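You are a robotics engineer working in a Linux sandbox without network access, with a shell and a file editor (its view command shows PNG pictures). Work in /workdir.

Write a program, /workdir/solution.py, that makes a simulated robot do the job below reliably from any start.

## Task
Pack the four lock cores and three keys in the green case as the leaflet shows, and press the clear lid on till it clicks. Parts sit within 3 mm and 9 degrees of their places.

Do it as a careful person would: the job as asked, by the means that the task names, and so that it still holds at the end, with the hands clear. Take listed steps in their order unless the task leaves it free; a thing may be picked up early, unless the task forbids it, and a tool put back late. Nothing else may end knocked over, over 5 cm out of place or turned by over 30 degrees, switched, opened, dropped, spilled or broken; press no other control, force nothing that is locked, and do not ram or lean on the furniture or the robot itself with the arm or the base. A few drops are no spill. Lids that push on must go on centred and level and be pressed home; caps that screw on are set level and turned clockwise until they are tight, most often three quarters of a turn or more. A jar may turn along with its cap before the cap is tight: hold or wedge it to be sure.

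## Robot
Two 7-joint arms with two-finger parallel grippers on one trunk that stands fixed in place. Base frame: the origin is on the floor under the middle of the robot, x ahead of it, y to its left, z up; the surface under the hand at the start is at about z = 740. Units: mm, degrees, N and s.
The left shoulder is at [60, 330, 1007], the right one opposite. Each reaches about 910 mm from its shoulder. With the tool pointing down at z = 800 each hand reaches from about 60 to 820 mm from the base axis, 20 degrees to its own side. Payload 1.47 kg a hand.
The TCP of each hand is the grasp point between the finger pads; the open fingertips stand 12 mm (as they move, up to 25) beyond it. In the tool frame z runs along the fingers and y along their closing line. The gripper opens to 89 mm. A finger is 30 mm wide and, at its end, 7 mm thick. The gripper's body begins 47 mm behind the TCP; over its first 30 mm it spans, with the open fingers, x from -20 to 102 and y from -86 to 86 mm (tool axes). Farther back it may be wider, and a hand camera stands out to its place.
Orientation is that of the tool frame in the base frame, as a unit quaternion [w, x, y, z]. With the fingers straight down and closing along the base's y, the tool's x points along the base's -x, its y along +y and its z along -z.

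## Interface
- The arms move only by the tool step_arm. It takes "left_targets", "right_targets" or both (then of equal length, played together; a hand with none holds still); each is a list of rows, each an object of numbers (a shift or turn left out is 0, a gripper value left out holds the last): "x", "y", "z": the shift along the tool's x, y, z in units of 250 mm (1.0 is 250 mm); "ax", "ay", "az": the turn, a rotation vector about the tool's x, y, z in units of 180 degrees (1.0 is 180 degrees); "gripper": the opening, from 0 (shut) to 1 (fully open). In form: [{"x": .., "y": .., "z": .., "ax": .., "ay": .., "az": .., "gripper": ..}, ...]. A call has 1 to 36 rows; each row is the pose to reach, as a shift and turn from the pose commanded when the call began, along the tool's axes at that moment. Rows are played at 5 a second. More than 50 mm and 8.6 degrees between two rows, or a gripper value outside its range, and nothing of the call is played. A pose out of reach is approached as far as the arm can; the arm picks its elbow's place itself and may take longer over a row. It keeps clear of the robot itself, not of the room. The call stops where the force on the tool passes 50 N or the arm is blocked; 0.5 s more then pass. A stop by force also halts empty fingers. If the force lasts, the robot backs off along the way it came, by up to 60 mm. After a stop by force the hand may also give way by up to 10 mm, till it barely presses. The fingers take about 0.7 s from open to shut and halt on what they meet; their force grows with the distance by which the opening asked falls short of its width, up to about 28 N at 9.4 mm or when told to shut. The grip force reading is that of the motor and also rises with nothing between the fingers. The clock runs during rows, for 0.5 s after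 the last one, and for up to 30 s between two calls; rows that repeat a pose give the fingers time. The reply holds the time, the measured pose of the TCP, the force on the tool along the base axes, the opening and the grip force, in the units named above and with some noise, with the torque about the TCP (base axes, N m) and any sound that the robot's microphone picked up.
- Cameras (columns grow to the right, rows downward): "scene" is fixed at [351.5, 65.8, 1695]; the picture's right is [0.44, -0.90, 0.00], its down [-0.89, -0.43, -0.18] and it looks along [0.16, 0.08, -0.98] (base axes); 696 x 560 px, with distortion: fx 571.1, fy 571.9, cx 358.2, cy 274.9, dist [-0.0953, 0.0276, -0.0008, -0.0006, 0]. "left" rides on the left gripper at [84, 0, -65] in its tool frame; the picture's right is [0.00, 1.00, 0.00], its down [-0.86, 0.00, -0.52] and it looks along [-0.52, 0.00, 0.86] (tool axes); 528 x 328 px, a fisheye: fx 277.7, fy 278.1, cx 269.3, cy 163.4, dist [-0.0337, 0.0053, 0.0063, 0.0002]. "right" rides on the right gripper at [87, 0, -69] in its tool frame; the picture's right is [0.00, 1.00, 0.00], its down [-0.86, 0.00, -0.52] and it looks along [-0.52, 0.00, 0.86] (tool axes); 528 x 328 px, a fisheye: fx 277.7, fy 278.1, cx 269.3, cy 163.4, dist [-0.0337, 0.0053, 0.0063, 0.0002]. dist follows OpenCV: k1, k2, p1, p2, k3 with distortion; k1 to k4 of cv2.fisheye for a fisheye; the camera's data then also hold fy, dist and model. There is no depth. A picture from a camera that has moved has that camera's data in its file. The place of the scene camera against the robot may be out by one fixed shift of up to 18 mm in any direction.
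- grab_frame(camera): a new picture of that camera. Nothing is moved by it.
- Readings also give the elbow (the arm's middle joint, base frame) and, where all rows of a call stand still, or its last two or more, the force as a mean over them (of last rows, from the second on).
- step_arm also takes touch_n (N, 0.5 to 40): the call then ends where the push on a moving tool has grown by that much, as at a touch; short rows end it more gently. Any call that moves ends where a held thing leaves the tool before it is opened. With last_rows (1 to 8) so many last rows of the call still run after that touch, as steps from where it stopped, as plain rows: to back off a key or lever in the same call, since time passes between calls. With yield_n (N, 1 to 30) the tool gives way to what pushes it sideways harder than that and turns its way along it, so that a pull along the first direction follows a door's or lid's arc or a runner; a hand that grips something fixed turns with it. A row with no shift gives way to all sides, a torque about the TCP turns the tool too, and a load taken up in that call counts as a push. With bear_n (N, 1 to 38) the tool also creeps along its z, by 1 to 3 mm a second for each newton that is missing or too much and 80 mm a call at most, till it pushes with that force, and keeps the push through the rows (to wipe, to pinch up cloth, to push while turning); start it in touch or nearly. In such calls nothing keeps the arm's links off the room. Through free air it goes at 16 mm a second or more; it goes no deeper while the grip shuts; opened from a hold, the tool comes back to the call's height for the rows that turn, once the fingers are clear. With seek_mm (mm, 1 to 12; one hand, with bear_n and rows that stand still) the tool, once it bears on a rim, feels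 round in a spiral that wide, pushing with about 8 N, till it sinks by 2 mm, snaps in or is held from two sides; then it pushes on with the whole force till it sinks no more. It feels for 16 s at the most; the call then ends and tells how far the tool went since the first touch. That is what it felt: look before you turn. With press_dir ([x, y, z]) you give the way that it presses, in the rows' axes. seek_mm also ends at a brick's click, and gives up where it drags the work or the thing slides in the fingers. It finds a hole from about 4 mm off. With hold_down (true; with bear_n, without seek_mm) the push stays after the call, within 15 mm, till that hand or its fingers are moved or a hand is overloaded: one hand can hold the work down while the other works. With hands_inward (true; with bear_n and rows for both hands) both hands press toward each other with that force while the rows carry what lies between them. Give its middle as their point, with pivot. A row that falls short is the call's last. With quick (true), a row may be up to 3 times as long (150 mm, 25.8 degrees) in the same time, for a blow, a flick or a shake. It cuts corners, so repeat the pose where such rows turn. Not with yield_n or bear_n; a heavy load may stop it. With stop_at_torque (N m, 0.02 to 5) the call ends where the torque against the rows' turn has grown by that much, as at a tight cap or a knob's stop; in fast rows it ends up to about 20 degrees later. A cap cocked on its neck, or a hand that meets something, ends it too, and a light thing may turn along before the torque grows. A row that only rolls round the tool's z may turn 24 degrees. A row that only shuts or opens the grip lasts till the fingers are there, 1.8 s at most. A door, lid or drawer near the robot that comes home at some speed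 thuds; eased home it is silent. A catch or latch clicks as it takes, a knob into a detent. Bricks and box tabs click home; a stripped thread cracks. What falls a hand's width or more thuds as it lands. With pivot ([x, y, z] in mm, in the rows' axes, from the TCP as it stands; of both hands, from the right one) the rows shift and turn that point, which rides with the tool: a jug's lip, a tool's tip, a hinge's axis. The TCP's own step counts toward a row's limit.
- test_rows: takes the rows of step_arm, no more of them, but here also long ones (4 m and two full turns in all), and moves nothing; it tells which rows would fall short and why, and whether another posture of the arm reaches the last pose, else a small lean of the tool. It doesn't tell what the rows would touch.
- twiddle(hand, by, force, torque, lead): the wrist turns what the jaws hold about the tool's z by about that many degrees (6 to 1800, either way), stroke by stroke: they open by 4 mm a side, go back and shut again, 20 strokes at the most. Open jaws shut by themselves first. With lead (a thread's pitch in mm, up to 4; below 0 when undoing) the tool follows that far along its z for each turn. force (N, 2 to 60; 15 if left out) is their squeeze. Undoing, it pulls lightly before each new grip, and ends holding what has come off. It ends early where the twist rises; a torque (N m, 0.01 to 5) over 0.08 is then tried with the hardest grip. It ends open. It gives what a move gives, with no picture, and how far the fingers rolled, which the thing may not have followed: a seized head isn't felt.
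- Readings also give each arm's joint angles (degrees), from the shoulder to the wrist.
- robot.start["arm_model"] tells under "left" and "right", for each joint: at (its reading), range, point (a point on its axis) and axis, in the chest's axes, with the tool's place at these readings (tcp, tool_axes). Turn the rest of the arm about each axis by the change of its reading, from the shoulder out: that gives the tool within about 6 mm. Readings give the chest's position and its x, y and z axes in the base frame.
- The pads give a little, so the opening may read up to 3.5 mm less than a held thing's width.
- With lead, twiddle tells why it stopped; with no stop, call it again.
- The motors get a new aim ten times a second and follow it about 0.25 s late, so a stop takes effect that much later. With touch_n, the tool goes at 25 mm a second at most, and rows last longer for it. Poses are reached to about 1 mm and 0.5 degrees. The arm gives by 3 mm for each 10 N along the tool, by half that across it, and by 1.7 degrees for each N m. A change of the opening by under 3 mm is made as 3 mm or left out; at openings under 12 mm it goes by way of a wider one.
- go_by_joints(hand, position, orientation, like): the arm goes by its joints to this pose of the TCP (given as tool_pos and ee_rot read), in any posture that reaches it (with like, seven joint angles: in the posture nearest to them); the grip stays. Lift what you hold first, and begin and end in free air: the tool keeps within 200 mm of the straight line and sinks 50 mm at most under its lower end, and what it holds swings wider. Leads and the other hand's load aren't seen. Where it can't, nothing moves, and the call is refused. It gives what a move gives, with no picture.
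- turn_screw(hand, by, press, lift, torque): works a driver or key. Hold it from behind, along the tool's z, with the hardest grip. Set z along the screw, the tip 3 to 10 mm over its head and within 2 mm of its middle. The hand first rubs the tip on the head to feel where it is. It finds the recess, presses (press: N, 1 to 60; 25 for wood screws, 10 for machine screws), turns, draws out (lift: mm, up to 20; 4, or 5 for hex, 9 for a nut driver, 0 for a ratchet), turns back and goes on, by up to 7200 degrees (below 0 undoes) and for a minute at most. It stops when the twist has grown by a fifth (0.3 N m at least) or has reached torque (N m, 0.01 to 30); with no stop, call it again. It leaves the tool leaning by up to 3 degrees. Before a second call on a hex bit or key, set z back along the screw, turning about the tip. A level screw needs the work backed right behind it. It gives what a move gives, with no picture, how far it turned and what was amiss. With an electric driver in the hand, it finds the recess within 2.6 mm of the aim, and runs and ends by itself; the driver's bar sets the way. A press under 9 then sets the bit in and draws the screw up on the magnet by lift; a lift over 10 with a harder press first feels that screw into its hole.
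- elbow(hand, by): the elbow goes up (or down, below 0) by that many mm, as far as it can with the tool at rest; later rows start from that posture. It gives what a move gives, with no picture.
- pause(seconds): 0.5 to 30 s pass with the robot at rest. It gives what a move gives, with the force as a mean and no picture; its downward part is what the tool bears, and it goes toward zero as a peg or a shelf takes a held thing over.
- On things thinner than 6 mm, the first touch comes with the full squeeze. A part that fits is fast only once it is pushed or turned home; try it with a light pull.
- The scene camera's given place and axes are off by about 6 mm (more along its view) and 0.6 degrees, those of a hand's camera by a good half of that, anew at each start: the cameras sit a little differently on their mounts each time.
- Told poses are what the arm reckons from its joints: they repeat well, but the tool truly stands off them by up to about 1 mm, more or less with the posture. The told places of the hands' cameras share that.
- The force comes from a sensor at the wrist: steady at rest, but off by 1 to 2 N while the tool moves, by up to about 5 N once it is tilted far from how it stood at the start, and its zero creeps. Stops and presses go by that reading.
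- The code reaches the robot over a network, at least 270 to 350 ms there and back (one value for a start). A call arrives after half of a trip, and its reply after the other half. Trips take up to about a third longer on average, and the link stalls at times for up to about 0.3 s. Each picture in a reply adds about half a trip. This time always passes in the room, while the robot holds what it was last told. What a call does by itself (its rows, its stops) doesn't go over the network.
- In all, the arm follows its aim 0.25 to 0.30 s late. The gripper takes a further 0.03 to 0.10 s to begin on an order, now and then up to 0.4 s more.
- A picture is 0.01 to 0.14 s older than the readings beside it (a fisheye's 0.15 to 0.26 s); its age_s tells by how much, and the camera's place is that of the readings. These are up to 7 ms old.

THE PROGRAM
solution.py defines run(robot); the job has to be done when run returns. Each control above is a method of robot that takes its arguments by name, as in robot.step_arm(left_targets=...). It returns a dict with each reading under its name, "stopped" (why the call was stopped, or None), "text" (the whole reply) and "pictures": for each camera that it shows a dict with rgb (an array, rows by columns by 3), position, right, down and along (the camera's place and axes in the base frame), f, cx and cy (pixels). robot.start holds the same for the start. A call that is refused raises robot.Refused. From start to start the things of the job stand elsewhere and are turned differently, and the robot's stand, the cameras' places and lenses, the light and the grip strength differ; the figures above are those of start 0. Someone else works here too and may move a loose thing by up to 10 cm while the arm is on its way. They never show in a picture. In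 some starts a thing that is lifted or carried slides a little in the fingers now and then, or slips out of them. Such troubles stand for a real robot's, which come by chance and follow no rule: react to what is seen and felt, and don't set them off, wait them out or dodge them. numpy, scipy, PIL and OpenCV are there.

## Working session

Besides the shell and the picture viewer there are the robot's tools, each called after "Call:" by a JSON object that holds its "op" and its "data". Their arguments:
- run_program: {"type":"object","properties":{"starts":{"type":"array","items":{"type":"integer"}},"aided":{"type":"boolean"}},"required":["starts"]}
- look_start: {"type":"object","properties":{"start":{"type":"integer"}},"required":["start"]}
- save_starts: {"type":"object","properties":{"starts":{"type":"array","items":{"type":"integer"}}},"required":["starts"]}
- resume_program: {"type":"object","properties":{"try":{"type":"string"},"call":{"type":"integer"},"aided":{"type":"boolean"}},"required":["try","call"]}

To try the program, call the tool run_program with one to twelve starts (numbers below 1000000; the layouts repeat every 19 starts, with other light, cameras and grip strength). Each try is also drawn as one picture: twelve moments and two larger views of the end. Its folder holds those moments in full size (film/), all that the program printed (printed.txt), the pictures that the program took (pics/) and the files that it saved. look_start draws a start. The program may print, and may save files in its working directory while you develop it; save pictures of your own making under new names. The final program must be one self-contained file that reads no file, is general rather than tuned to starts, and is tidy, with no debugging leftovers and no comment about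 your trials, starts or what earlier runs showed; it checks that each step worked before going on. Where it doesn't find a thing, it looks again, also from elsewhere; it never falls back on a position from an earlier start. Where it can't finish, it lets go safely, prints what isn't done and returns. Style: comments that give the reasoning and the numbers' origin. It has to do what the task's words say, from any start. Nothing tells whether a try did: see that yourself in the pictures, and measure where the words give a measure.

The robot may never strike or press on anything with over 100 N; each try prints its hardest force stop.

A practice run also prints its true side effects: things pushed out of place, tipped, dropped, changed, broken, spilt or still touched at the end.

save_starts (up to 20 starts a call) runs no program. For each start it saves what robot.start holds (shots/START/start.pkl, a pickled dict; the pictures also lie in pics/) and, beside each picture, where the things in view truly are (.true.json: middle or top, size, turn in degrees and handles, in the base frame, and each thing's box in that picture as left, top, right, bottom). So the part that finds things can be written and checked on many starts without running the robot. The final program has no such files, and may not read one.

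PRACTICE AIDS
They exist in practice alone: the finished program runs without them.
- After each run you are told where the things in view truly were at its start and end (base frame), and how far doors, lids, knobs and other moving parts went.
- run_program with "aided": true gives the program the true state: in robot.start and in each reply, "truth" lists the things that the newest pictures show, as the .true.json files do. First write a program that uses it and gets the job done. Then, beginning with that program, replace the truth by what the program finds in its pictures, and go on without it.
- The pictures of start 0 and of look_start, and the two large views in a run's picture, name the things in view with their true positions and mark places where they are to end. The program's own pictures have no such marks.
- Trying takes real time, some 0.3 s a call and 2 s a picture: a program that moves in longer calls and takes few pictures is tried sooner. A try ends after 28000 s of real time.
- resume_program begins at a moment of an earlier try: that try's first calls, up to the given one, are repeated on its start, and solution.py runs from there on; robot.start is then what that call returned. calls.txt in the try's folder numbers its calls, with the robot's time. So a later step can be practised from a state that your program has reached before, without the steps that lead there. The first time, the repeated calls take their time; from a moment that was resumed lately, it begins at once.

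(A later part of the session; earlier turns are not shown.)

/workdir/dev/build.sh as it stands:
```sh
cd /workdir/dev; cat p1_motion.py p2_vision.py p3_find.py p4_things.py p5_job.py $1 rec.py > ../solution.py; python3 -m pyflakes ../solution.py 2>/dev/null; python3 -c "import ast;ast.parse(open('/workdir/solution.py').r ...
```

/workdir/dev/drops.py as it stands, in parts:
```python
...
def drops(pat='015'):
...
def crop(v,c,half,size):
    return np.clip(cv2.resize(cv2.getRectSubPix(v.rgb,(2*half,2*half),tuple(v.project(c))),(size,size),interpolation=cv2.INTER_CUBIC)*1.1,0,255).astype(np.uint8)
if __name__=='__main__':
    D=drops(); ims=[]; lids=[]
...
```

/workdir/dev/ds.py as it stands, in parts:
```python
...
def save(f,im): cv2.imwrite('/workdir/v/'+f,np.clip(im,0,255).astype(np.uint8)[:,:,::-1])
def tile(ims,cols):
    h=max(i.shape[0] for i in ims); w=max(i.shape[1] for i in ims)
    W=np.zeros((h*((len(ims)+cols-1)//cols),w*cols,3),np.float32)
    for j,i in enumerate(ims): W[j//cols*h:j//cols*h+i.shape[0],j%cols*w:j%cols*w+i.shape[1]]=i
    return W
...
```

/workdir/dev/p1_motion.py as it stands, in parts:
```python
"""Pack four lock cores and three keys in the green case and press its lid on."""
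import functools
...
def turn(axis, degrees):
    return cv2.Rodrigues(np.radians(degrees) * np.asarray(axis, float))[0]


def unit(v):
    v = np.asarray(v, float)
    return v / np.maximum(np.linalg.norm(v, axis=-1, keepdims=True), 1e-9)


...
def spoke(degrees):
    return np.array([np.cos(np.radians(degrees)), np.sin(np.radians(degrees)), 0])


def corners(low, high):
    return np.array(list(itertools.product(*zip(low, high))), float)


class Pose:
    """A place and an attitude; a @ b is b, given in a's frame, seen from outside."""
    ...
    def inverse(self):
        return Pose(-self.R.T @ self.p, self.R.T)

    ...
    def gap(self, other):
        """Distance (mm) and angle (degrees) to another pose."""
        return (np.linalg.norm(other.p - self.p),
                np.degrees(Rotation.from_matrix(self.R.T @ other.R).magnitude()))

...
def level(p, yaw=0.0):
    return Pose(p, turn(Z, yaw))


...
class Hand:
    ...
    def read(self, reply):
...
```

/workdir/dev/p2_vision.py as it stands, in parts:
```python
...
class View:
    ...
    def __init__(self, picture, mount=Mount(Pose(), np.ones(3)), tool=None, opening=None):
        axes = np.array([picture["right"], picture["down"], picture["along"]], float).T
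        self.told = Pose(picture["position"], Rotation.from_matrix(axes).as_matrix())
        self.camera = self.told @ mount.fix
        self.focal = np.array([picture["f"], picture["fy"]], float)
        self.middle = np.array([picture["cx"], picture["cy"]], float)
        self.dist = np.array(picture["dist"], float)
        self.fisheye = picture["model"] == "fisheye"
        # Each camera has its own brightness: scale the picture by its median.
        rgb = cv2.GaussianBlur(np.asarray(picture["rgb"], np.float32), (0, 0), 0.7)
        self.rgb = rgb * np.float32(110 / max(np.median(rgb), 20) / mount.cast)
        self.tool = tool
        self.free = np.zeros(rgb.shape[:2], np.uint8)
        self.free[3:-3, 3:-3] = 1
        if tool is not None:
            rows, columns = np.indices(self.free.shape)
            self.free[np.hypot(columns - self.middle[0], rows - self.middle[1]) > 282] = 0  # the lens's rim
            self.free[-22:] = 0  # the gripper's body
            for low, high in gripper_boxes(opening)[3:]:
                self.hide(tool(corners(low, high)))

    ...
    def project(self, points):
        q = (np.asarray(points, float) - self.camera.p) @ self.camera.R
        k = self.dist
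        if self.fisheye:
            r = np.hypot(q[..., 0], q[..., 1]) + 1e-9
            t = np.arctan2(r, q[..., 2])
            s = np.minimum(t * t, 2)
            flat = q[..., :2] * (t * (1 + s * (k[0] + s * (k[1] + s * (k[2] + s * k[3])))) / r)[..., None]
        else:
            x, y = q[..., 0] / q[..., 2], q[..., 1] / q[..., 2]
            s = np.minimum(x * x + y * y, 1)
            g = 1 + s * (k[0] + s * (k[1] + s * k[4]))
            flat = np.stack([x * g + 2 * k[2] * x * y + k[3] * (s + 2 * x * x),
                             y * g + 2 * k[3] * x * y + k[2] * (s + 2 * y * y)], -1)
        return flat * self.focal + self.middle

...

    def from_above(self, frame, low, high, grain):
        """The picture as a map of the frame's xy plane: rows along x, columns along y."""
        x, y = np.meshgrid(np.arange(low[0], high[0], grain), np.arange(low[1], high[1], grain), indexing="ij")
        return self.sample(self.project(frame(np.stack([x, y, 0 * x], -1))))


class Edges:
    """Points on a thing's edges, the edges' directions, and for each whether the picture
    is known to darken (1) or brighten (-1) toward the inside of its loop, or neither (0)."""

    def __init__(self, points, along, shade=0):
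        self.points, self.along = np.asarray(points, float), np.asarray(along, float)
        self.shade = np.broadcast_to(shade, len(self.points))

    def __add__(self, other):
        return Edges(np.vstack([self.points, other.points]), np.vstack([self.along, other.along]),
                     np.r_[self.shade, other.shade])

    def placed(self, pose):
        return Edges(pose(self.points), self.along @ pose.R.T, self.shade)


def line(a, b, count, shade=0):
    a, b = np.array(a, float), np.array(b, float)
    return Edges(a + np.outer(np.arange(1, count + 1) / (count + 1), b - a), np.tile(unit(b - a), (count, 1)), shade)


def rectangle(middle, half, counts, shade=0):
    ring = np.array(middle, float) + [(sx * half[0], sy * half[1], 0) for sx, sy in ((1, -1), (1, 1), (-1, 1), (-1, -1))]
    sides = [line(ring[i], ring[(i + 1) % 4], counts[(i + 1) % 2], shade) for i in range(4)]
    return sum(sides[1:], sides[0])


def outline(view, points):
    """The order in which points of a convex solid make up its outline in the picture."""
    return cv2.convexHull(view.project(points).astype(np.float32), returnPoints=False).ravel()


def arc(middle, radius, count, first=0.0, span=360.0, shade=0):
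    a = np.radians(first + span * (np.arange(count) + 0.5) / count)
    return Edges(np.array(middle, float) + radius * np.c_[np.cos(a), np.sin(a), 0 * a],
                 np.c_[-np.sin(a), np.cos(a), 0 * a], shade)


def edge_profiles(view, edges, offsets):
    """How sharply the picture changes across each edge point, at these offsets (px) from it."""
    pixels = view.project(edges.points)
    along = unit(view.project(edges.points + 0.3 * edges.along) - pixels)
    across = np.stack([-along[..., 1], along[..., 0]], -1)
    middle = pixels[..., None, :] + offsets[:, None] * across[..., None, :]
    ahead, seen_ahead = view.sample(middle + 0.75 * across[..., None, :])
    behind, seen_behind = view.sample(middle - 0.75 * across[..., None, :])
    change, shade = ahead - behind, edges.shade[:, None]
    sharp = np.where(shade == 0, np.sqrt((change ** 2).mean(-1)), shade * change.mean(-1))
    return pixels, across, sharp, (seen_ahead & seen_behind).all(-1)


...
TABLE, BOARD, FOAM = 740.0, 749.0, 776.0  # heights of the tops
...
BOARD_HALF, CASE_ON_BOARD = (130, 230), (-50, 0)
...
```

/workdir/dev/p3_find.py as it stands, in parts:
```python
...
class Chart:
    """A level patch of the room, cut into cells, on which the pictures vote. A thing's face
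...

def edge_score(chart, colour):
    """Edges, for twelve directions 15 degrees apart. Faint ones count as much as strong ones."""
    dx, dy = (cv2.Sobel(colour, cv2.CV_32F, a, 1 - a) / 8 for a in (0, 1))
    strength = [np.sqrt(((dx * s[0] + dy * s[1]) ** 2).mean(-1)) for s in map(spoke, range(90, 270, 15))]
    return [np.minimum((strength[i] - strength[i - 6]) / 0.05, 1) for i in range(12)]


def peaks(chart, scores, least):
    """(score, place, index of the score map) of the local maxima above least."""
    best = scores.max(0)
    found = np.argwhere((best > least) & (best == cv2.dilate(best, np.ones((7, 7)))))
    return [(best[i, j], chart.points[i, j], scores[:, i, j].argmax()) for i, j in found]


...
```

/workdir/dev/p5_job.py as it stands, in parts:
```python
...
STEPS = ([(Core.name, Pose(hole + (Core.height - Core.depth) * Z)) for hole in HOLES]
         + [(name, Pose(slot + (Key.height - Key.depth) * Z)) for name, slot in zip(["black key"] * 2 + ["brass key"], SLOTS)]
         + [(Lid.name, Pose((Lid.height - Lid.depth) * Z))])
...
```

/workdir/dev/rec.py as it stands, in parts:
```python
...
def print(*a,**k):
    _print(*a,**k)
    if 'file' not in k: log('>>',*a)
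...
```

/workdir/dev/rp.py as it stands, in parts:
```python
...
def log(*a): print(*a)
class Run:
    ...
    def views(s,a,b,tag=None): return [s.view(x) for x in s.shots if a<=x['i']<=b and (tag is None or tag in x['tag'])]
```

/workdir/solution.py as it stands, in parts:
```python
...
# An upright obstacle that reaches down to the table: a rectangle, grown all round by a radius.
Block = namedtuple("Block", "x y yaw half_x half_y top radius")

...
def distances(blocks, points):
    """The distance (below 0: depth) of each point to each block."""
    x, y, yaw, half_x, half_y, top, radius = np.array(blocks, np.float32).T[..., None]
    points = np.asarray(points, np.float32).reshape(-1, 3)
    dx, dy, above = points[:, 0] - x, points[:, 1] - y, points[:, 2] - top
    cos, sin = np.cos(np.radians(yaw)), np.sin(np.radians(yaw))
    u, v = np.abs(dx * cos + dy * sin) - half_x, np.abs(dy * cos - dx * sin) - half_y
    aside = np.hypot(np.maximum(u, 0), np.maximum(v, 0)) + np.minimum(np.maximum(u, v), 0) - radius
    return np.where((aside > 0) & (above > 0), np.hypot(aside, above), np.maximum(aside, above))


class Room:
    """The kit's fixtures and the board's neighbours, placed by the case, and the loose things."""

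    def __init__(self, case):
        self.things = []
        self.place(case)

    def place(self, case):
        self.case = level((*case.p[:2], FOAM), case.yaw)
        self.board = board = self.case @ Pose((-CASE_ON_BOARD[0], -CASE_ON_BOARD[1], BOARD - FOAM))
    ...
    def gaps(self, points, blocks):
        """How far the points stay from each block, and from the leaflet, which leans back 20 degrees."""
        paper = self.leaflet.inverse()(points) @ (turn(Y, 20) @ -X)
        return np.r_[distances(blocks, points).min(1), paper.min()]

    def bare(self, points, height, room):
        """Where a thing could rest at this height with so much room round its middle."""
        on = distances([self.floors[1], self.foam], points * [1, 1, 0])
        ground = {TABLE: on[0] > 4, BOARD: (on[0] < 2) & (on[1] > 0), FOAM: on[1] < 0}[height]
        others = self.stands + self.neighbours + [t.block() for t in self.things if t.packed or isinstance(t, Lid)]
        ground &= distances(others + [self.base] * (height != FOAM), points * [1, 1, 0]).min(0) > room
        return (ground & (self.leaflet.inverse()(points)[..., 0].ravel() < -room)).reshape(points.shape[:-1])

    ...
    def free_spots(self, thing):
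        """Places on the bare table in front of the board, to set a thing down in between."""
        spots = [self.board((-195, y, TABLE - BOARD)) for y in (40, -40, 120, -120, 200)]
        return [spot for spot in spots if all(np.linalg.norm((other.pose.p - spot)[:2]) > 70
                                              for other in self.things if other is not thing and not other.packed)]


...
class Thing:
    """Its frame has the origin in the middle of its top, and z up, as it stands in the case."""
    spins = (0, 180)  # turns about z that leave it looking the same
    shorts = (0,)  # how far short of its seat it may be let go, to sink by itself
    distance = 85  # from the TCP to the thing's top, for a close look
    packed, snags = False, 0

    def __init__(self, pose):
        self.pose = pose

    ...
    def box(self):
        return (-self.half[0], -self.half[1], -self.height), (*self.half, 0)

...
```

```bash
cd /workdir/dev; mkdir -p old; cp p*.py old/; python3 - <<'E'
s=open('p2_vision.py').read()
s=s.replace('''    def from_above(self''','''    def edge_maps(self, slack):
        """edge_strengths of the whole picture, each spread over slack pixels; -1 where it is hidden."""
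        if slack not in self.maps:
            disc = cv2.getStructuringElement(cv2.MORPH_ELLIPSE, (2 * slack + 1,) * 2)
            self.maps[slack] = np.array([np.where(self.free, cv2.GaussianBlur(cv2.dilate(strength, disc), (0, 0), 0.4 + slack / 2), -1)
                                         for strength in edge_strengths(np.log(self.rgb + 10))], np.float32)
        return self.maps[slack]

    def from_above(self''')
s=s.replace("        self.tool = tool\n","        self.maps = {}\n")
s=s.replace('''class Edges:
''','''def edge_strengths(colour):
    """0 to 1 for edges that run 0, 15, ... 165 degrees from the image's first axis toward its
    second. Faint ones count as much as strong ones: steel is nearly as grey as the table."""
    first, second = (cv2.Sobel(colour, cv2.CV_32F, a, 1 - a) / 8 for a in (0, 1))
    change = [np.sqrt(((first * np.float32(s[0]) + second * np.float32(s[1])) ** 2).mean(-1)) for s in map(spoke, range(90, 270, 15))]
    return [np.clip((change[i] - change[i - 6]) / 0.05, 0, 1) for i in range(12)]


class Edges:
''')
s=s.replace('''        q = (np.asarray(points, float) - self.camera.p) @ self.camera.R
        k = self.dist
''','''        return self.lens((np.asarray(points, float) - self.camera.p) @ self.camera.R)

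    def lens(self, q):
        """The pixels of points given in the camera's own frame."""
        k = self.dist.tolist()
''')
s=s.replace("return flat * self.focal + self.middle","return flat * self.focal.astype(q.dtype) + self.middle.astype(q.dtype)")
s=s.replace('''    def placed(self, pose):''','''    def __getitem__(self, which):
        return Edges(self.points[which], self.along[which], self.shade[which])

    def placed(self, pose):''')
a=s.index("def outline(view"); b=s.index("def arc(")
s=s[:a]+s[b:]
s=s.replace('''def edge_profiles(view''','''class Solid:
    """A convex polygon (anticlockwise) drawn out along its frame's z. It is seen by its outline,
    and, if it is shiny, also by the edges of its end faces."""

    def __init__(self, ring, low, high, frame=Pose(), shiny=False):
        ring = np.c_[ring, np.zeros(len(ring))]
        sides = np.roll(ring, -1, 0) - ring
        normals = np.vstack([unit(np.cross(sides, Z)), -Z, Z])
        self.normals = normals @ frame.R.T
        self.offsets = (self.normals * frame(np.vstack([ring, low * Z, high * Z]))).sum(1)
        lines, self.faces = [], []
        for i, (a, side) in enumerate(zip(ring, sides)):
            for start, run, other in ((a + low * Z, side, -2), (a + high * Z, side, -1),
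                                      (a + low * Z, (high - low) * Z, (i - 1) % len(ring))):
                lines.append(line(start, start + run, max(1, int(np.linalg.norm(run) / 2.5))))
                self.faces += [(i, other)] * len(lines[-1].points)
        self.edges, self.faces = sum(lines[1:], lines[0]).placed(frame), np.array(self.faces)
        self.creases = shiny & (self.faces[:, 1] < 0)

    def seen_from(self, eye):
        first, second = (self.normals @ eye > self.offsets)[self.faces].T
        return self.edges[(first != second) | (first & self.creases)]

    def hides(self, points, eye):
        """Whether the way from each point to the eye leads through the solid."""
        pace, room = (eye - points) @ self.normals.T + 1e-9, self.offsets - points @ self.normals.T
        enter, leave = np.where(pace < 0, room / pace, 0).max(1), np.where(pace > 0, room / pace, 1).min(1)
        return leave > np.maximum(enter, 0)


def disc(radius):
    return [radius * spoke(a)[:2] for a in range(0, 360, 15)]


def edge_profiles(view''')
open('p2_vision.py','w').write(s)
s=open('p3_find.py').read()
a=s.index("def edge_score("); b=s.index("def peaks(")
s=s[:a]+s[b:]
open('p3_find.py','w').write(s)
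E
cat > p4_things.py <<'E'


# ---------------------------------------------------------------- what is in the way

# An upright obstacle that reaches down to the table: a rectangle, grown all round by a radius.
Block = namedtuple("Block", "x y yaw half_x half_y top radius")


def block(frame, middle, half, top):
    return Block(*frame((*middle, 0))[:2], frame.yaw, *half, top, 0)


def distances(blocks, points):
    """The distance (below 0: depth) of each point to each block."""
    x, y, yaw, half_x, half_y, top, radius = np.array(blocks, np.float32).T[..., None]
    points = np.asarray(points, np.float32).reshape(-1, 3)
    dx, dy, above = points[:, 0] - x, points[:, 1] - y, points[:, 2] - top
    cos, sin = np.cos(np.radians(yaw)), np.sin(np.radians(yaw))
    u, v = np.abs(dx * cos + dy * sin) - half_x, np.abs(dy * cos - dx * sin) - half_y
    aside = np.hypot(np.maximum(u, 0), np.maximum(v, 0)) + np.minimum(np.maximum(u, v), 0) - radius
    return np.where((aside > 0) & (above > 0), np.hypot(aside, above), np.maximum(aside, above))


class Room:
    """The kit's fixtures and the board's neighbours, placed by the case, and the loose things."""

    def __init__(self, case):
        self.things = []
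        self.place(case)

    def place(self, case):
        self.case = level((*case.p[:2], FOAM), case.yaw)
        self.board = board = self.case @ Pose((-CASE_ON_BOARD[0], -CASE_ON_BOARD[1], BOARD - FOAM))
        self.leaflet = board @ Pose((148, 0, TABLE - BOARD))  # as near as it can stand, till it is seen
        self.floors = [block(board, (0, 0), (2000, 2000), TABLE), block(board, (0, 0), BOARD_HALF, BOARD)]
        self.foam, self.base = block(case, (0, 0), (26, 59), FOAM), block(case, (0, 0), (29.5, 62.5), 762)
        self.jig = [block(case, (0, y), (38.5, 12), 755.5) for y in (40, -40)] + [block(case, (0, 0), (17, 71.5), 755.5)]
        self.holders = [block(case, (x, 150), (13, 42), 763) for x in (35, -25)]
        self.stands = [block(case, (-25, -138), (8, 41), 763), block(case, (35, -138), (8, 14), 763)]
        self.neighbours = [block(board, (0, 540), (140, 180), 786), block(board, (0, 540), (120, 150), 895),
                           block(board, (40, -520), (200, 150), 781)]  # basket, its heap, folded shirts

    def blocks(self, without=None):
        return (self.floors + [self.foam, self.base] + self.jig + self.holders + self.stands + self.neighbours
                + [thing.block() for thing in self.things if thing is not without and not thing.lost])

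    def gaps(self, points, blocks):
        """How far the points stay from each block, and from the leaflet, which leans back 20 degrees."""
        paper = self.leaflet.inverse()(points) @ (turn(Y, 20) @ -X)
        return np.r_[distances(blocks, points).min(1), paper.min()]

    def heights(self, points, without=None):
        """What a thing would rest on under each point. Blocks are taken 2 mm slim: a thing that
        touches a wall lies beside it."""
        blocks = self.blocks(without)
        under = distances(blocks, points * [1, 1, 0]) < -2
        return (under * np.array([[b.top] for b in blocks])).max(0).reshape(points.shape[:-1])

    def bare(self, points, height, room):
        """Where a thing could rest at this height with so much room round its middle."""
        on = distances([self.floors[1], self.foam], points * [1, 1, 0])
        ground = {TABLE: on[0] > 4, BOARD: (on[0] < 2) & (on[1] > 0), FOAM: on[1] < 0}[height]
        others = self.stands + self.neighbours + [t.block() for t in self.things if t.packed or isinstance(t, Lid)]
        ground &= distances(others + [self.base] * (height != FOAM), points * [1, 1, 0]).min(0) > room
        return (ground & (self.leaflet.inverse()(points)[..., 0].ravel() < -room)).reshape(points.shape[:-1])

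    def free_spots(self, thing):
        """Places on the bare table in front of the board, to set a thing down in between."""
        spots = [self.board((-200, y, TABLE - BOARD)) for y in (40, -40, 120, -120, 200)]
        return [spot for spot in spots if all(np.linalg.norm((other.middle - spot)[:2]) > 40 + thing.size + other.size
                                              for other in self.things if other is not thing and not other.packed)]


# ---------------------------------------------------------------- the things to pack

# Where a thing can be pinched, in its own frame: the point between the pads, their closing line,
# what the jaws then read, and how far up the pads the point should be. rough: only to move it.
Hold = namedtuple("Hold", "point axis width bite rough")
# A hand's pose on a Hold, in the thing's frame. low: the fingertips go down to the ground.
Grip = namedtuple("Grip", "tool width opening cost rough low")


def resting(tilts, spins=(0,), step=15):
    """Attitudes, with the thing spun about its own z, tipped by tilt, and headed every way."""
    return [turn(Z, yaw) @ turn(Y, tilt) @ turn(Z, spin) for tilt in tilts for spin in spins for yaw in range(0, 360, step)]


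class Thing:
    """Its frame has the origin in the middle of its top, and z up, as it stands in the case."""
    spins = (0, 180)  # turns about z that leave it looking the same
    shorts = (0, 4, 8)  # how far short of its seat it may be let go, to sink by itself
    distance, grain = 85, 3.0  # from the TCP for a close look; step of a search
    inside = np.zeros((0, 3))  # points of a known colour
    packed, lost, snags = False, False, 0

    def __init__(self, pose):
        self.pose = pose
        self.centre = -self.height / 2 * Z
        self.box = np.array([(-self.half[0], -self.half[1], -self.height), (*self.half, 0)])
        self.size = np.linalg.norm(self.box[1] - self.centre)
        self.decoys = []  # places where something else was taken for it

    @property
    def upright(self):
        return self.pose.R[2, 2] > 0.95

    @property
    def middle(self):
        return self.pose(self.centre)

    @property
    def points(self):
        return np.vstack([solid.edges.points for solid in self.solids])

    def about(self, middle, R):
        return Pose(middle - R @ self.centre, R)

    def standing_on(self, spot, R):
        return self.about(spot - ((self.points - self.centre) @ R[2]).min() * Z, R)

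    def block(self):
        points = self.pose(self.points)
        middle, size, yaw = cv2.minAreaRect(points[:, :2].astype(np.float32))
        return Block(*middle, yaw, size[0] / 2, size[1] / 2, points[:, 2].max(), 0)

    def alike(self, pose):
        return [pose @ level((0, 0, 0), spin) for spin in self.spins]

    def edges(self, eye):
        """The edges that show to an eye; both in the thing's frame."""
        shown = []
        for solid in self.solids:
            shown.append(solid.seen_from(eye))
            for other in self.solids:
                if other is not solid:
                    shown[-1] = shown[-1][~other.hides(shown[-1].points, eye)]
        return sum(shown[1:], shown[0])


class Core(Thing):
    name, half, height = "lock core", (8.3, 8.3), 27
    depth, push = 15, 20  # mm into the foam; N to seat it
    spins = range(0, 360, 15)
    solids = [Solid(disc(8.2), -2.5, 0, shiny=True), Solid(disc(6.05), -27, -1, shiny=True)]
    LYING = 84  # the thin end sags by 6 degrees
    rests = [[np.eye(3)], resting([LYING]) + [turn(Y, 180)], resting([30, 62, 100, 115])]

    def block(self):
        return Block(*self.pose.p[:2], 0, 0, 0, self.pose.p[2], 8.3) if self.upright else super().block()


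class Key(Thing):
    height, depth, push = 48, 21, 15
    rests = [[turn(Y, -3)], resting([90]), resting([78, 102]) + resting([75, 90, 105], [90]),
             resting([60, 125], [0, 90]) + resting([80, 100], [-40, 40])]

    def __init__(self, pose, brass):
        self.name, self.half, self.brass = *(("brass key", (1.45, 10.8)) if brass else ("black key", (2.5, 10.8))), brass
        super().__init__(pose)
        flat = Pose(R=np.array([Y, Z, X]).T)
        # Right halves of the head (a plate with its corners cut off), the shoulder and the blade.
        self.solids = [Solid(half + [(-y, z) for y, z in half[::-1]], -thick, thick, flat) for half, thick in (
            ([(6.4, -20.5), (10.8, -16.1), (10.8, -4.1), (6.7, 0)], self.half[0]),
            ([(5, -25), (5, -19)], 1.15), ([(1.6, -48), (3.6, -45.5), (3.6, -24)], 1.1))]
        self.inside = np.array([(0, y, z) for y in (-7, 0, 7) for z in (-7, -11, -15)] + [(0, 0, z) for z in range(-44, -20, 6)] * brass, float)

    def tint(self, colour):
        warmth = colour[..., 0] - colour[..., 2]
        if self.brass:
            return np.clip((warmth - 0.45) / 0.25 + np.maximum(colour[..., 0] - 5.3, 0) * 4, 0, 1)
        return np.clip((4.55 - colour.mean(-1)) / 0.3, 0, 1) * np.clip((0.25 - np.abs(warmth)) / 0.15, 0, 1)


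class Lid(Thing):
    name, half, height = "lid", (29.4, 62.3), 47
    depth, push, shorts = 15, 44, (0,)
    distance, grain, WALL = 115, 5.0, 2.4
    solids = [Solid(corners((-29.4, -62.3), half)[[0, 2, 3, 1]], -47, -0.2)]
    rests = [resting([0], step=10)[:18], resting([90], step=10) + resting([180], step=10)[:18],
             resting([15, 30, 75, 105, 165], step=10) + resting([12, 90], [90], 10)]

    def edges(self, eye):
        """It is clear, so all of its edges show; but the rim shows by its inside where the wall is seen from within."""
        edges = rectangle((0, 0, -0.2), self.half, (8, 16))
        for axis, sign in itertools.product((0, 1), (1, -1)):
            out, along = sign * np.eye(3)[axis], np.eye(3)[1 - axis] * (self.half[1 - axis] - self.WALL)
            within = eye @ out < self.half[axis] and eye[2] > -self.height
            middle = out * (self.half[axis] - self.WALL * within) - self.height * Z
            edges += line(middle - along, middle + along, (16, 8)[axis])
        outline = self.solids[0].seen_from(eye)
        return edges + outline[np.abs(outline.along[:, 2]) > 0.9][1::3]


# ---------------------------------------------------------------- finding a thing's pose

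def likeness(thing, views, middles, turns, slack):
    """How like the thing the pictures look at each of many poses that are near one another, 0 to 1:
    the share of its edges that show, and its colour. One score for each view; nan if out of sight."""
    mean, scores = thing.about(middles.mean(0), turns[0]), []
    for view in views:
        edges = thing.edges(mean.inverse()(view.camera.p))
        along = view.project(mean(edges.points + edges.along)) - view.project(mean(edges.points))
        directions = np.round(np.degrees(np.arctan2(along[:, 0], along[:, 1])) / 15).astype(int) % 12
        points = (np.vstack([edges.points, thing.inside]) - thing.centre) @ turns.transpose(0, 2, 1) @ view.camera.R
        pixels = view.lens(np.float32(points) + np.float32((middles - view.camera.p) @ view.camera.R)[:, None])
        columns, rows = (np.clip(pixels[..., i] + 0.5, 0, view.free.shape[1 - i] - 1).astype(np.int32) for i in (0, 1))
        count = len(directions)
        values = view.edge_maps(slack)[directions, rows[:, :count], columns[:, :count]]
        seen = (values >= 0).sum(1)
        score = np.maximum(values, 0).sum(1) / np.maximum(seen, 1)
        if len(thing.inside):
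            score *= 0.5 + 0.5 * thing.tint(np.log(view.rgb[rows[:, count:], columns[:, count:]] + 10)).mean(1)
        scores.append(np.where(seen > 0.4 * count, score, np.nan))
    return np.array(scores)


def consensus(scores):
    """One score from those of the views. What few views see counts for less."""
    return np.nansum(scores, 0) / (np.isfinite(scores).sum(0) + 0.15)


def polish(thing, views, pose, slack, rng):
    """A better pose nearby and its likeness, by trying random changes that get smaller."""
    middle, R = pose(thing.centre), pose.R
    for scale in (1, 0.7, 0.45, 0.3, 0.2):
        changes = rng.normal(size=(150, 6)) * scale * (np.arange(150) > 0)[:, None]
        middles = middle + 0.6 * thing.grain * changes[:, :3]
        turns = Rotation.from_rotvec(changes[:, 3:] * thing.grain / thing.size).as_matrix() @ R
        scores = consensus(likeness(thing, views, middles, turns, int(slack * scale)))
        best = np.argsort(-scores)[:4]
        middle, R = middles[best].mean(0), Rotation.from_matrix(turns[best]).mean().as_matrix()
    return scores.max(), thing.about(middle, R)


def search(thing, views, room, middle, half, attitudes):
    """The best (likeness, pose) of the thing, resting in one of these attitudes within half of middle."""
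    spots = Chart((*middle[:2], 0), (half, half), thing.grain).points.reshape(-1, 3)
    ground = Chart((*middle[:2], 0), (half + thing.size + 6,) * 2, 1.0)
    heights, low = room.heights(ground.points, thing), ground.points[0, 0]
    taken = [other.middle for other in room.things if other is not thing and other.name == thing.name and not other.lost]
    for place in taken + thing.decoys:
        spots = spots[np.linalg.norm((spots - place)[:, :2], axis=1) > 11]
    slack, found, cells = round(thing.grain * 0.7), [], np.round(spots - low).astype(int)
    for R in attitudes:
        points = (thing.points[::3] - thing.centre) @ R.T
        x, y = np.round(points[:, :2]).astype(int).T
        middles = spots + np.outer((heights[cells[:, :1] + x, cells[:, 1:2] + y] - points[:, 2]).max(1), Z)
        scores = consensus(likeness(thing, views, middles, R[None], slack))
        found += [(scores[i], thing.about(middles[i], R)) for i in np.argsort(-scores)[:4]]
    starts, rng = [], np.random.default_rng(0)
    for _, pose in sorted(found, key=lambda pair: -pair[0]):
        if len(starts) < 10 and all(pose.gap(other)[0] > 2 * thing.grain or pose.gap(other)[1] > 20 for other in starts):
            starts.append(pose)
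    return max((polish(thing, views, pose, slack, rng) for pose in starts), key=lambda pair: pair[0])
E
mv p5_job.py old/p5_job_v1.py
cat > t_7.py <<'E'
from drops import *
D=drops(); ims=[]
def make(n): return Core(Pose()) if n=='matched' else Lid(Pose()) if n=='lid' else Key(Pose(),n=='fitting')
def draw(v,t,pose,c,half,size):
    im=crop(v,c,half,size); px=(v.project(pose(t.edges(pose.inverse()(v.camera.p)).points))-v.project(c)+half)*size/2/half
    for p in px: cv2.circle(im,tuple(np.round(p).astype(int)),1,(255,0,0),-1)
    return im
if __name__=='__main__':
  for k,d in enumerate(D):
    if abs(d['c'][2]-773)<1 and d['name']!='lid' or d['name']=='matched' and d['tilt']<3 and d['c'][2]<765: continue
    if (d['name']=='lid')!=(sys.argv[1]=='lid'): continue
    r=d['run']; V=[r.view(x) for x in d['near']]; t=make(d['name']); t0=time.time(); r.room.things=[]
    res=[search(t,V,r.room,d['c']+[7,-5,0],21,a) for a in t.rests]; s,p=max(res,key=lambda x:x[0]); t.pose=p
    print(k,d['name'][:3],np.round([x[0] for x in res],2),(t.middle-d['c']).round(),int(np.degrees(np.arccos(p.R[2,2]))-d['tilt']),'%.0fs'%(time.time()-t0))
    im=draw(V[0],t,p,d['c'],130 if d['name']=='lid' else 55,200); cv2.putText(im,str(k),(3,14),0,.5,(255,255,0),1); ims.append(im)
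  save(sys.argv[1]+'.png',tile(ims,7))
E
python3 t_7.py a > o1.txt 2>&1 & python3 t_7.py lid > o2.txt 2>&1; wait; cat o1.txt o2.txt
```

```text
1 mat [0.43 0.6  0.6 ] [ 0. -0.  0.] -6 2s
3 bla [0.4  0.36 0.74 0.61] [-0.  2.  1.] 2 3s
4 fit [0.23 0.8  0.81 0.84] [-0.  1.  1.] 0 2s
8 bla [0.39 0.72 0.72 0.67] [1. 1. 1.] -1 3s
12 mat [0.33 0.54 0.53] [ 1. -1. -1.] 3 1s
14 bla [0.2  0.8  0.82 0.75] [ 2. -0.  1.] 3 3s
17 mat [0.36 0.52 0.51] [ 0.  1. -1.] 8 1s
18 bla [0.26 0.26 0.65 0.61] [-1.  1.  1.] -2 3s
20 fit [0.47 0.32 0.8  0.8 ] [-1.  1.  1.] -3 3s
22 mat [0.39 0.6  0.62] [-0. -0. -0.] 3 1s
24 bla [0.41 0.42 0.59 0.65] [-1.  2. -0.] 4 3s
25 bla [0.25 0.79 0.8  0.73] [-0.  3.  1.] -3 3s
26 fit [0.18 0.7  0.7  0.7 ] [-1.  2.  1.] 0 3s
28 mat [0.35 0.57 0.57] [0. 0. 0.] 6 2s
38 mat [0.46 0.48 0.5 ] [  5. -28.   0.] 30 1s
39 mat [0.41 0.49 0.47] [ 0.  2. -1.] 2 1s
40 bla [0.51 0.65 0.65 0.75] [-1.  0. -2.] -4 3s
41 bla [0.3  0.76 0.76 0.75] [-1.  1.  1.] 0 3s
49 bla [0.19 0.81 0.81 0.76] [-1. -1.  2.] 0 3s
50 fit [0.23 0.83 0.82 0.79] [-1. -1.  1.] 0 3s
5 lid [0.48 0.75 0.69] [-0.  1. -1.] 0 3s
11 lid [0.47 0.69 0.53] [-0.  0. -1.] -1 3s
15 lid [0.52 0.69 0.61] [ 1. -1. -1.] 0 3s
21 lid [0.43 0.72 0.72] [-1.  1. -1.] -14 3s
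27 lid [0.45 0.65 0.61] [-0.  3. -1.] 0 3s
32 lid [0.71 0.64 0.64] [-0.  1.  1.] 0 3s
33 lid [0.77 0.65 0.76] [ 0. -0.  0.] 0 3s
34 lid [0.78 0.67 0.71] [ 0. -0. -1.] 0 3s
35 lid [0.69 0.59 0.67] [-0. -0.  0.] 0 3s
36 lid [0.59 0.58 0.58] [-0. -0.  1.] -179 4s
37 lid [0.6  0.59 0.59] [-0. -0.  0.] -173 3s
43 lid [0.62 0.61 0.61] [-1.  0.  2.] -179 3s
44 lid [0.47 0.71 0.58] [-1.  1. -0.] -1 3s
45 lid [0.54 0.73 0.72] [0. 0. 0.] 0 3s
51 lid [0.71 0.61 0.61] [-1. -1.  1.] 0 3s
52 lid [0.5  0.67 0.51] [-1. -1. -2.] 0 3s
```

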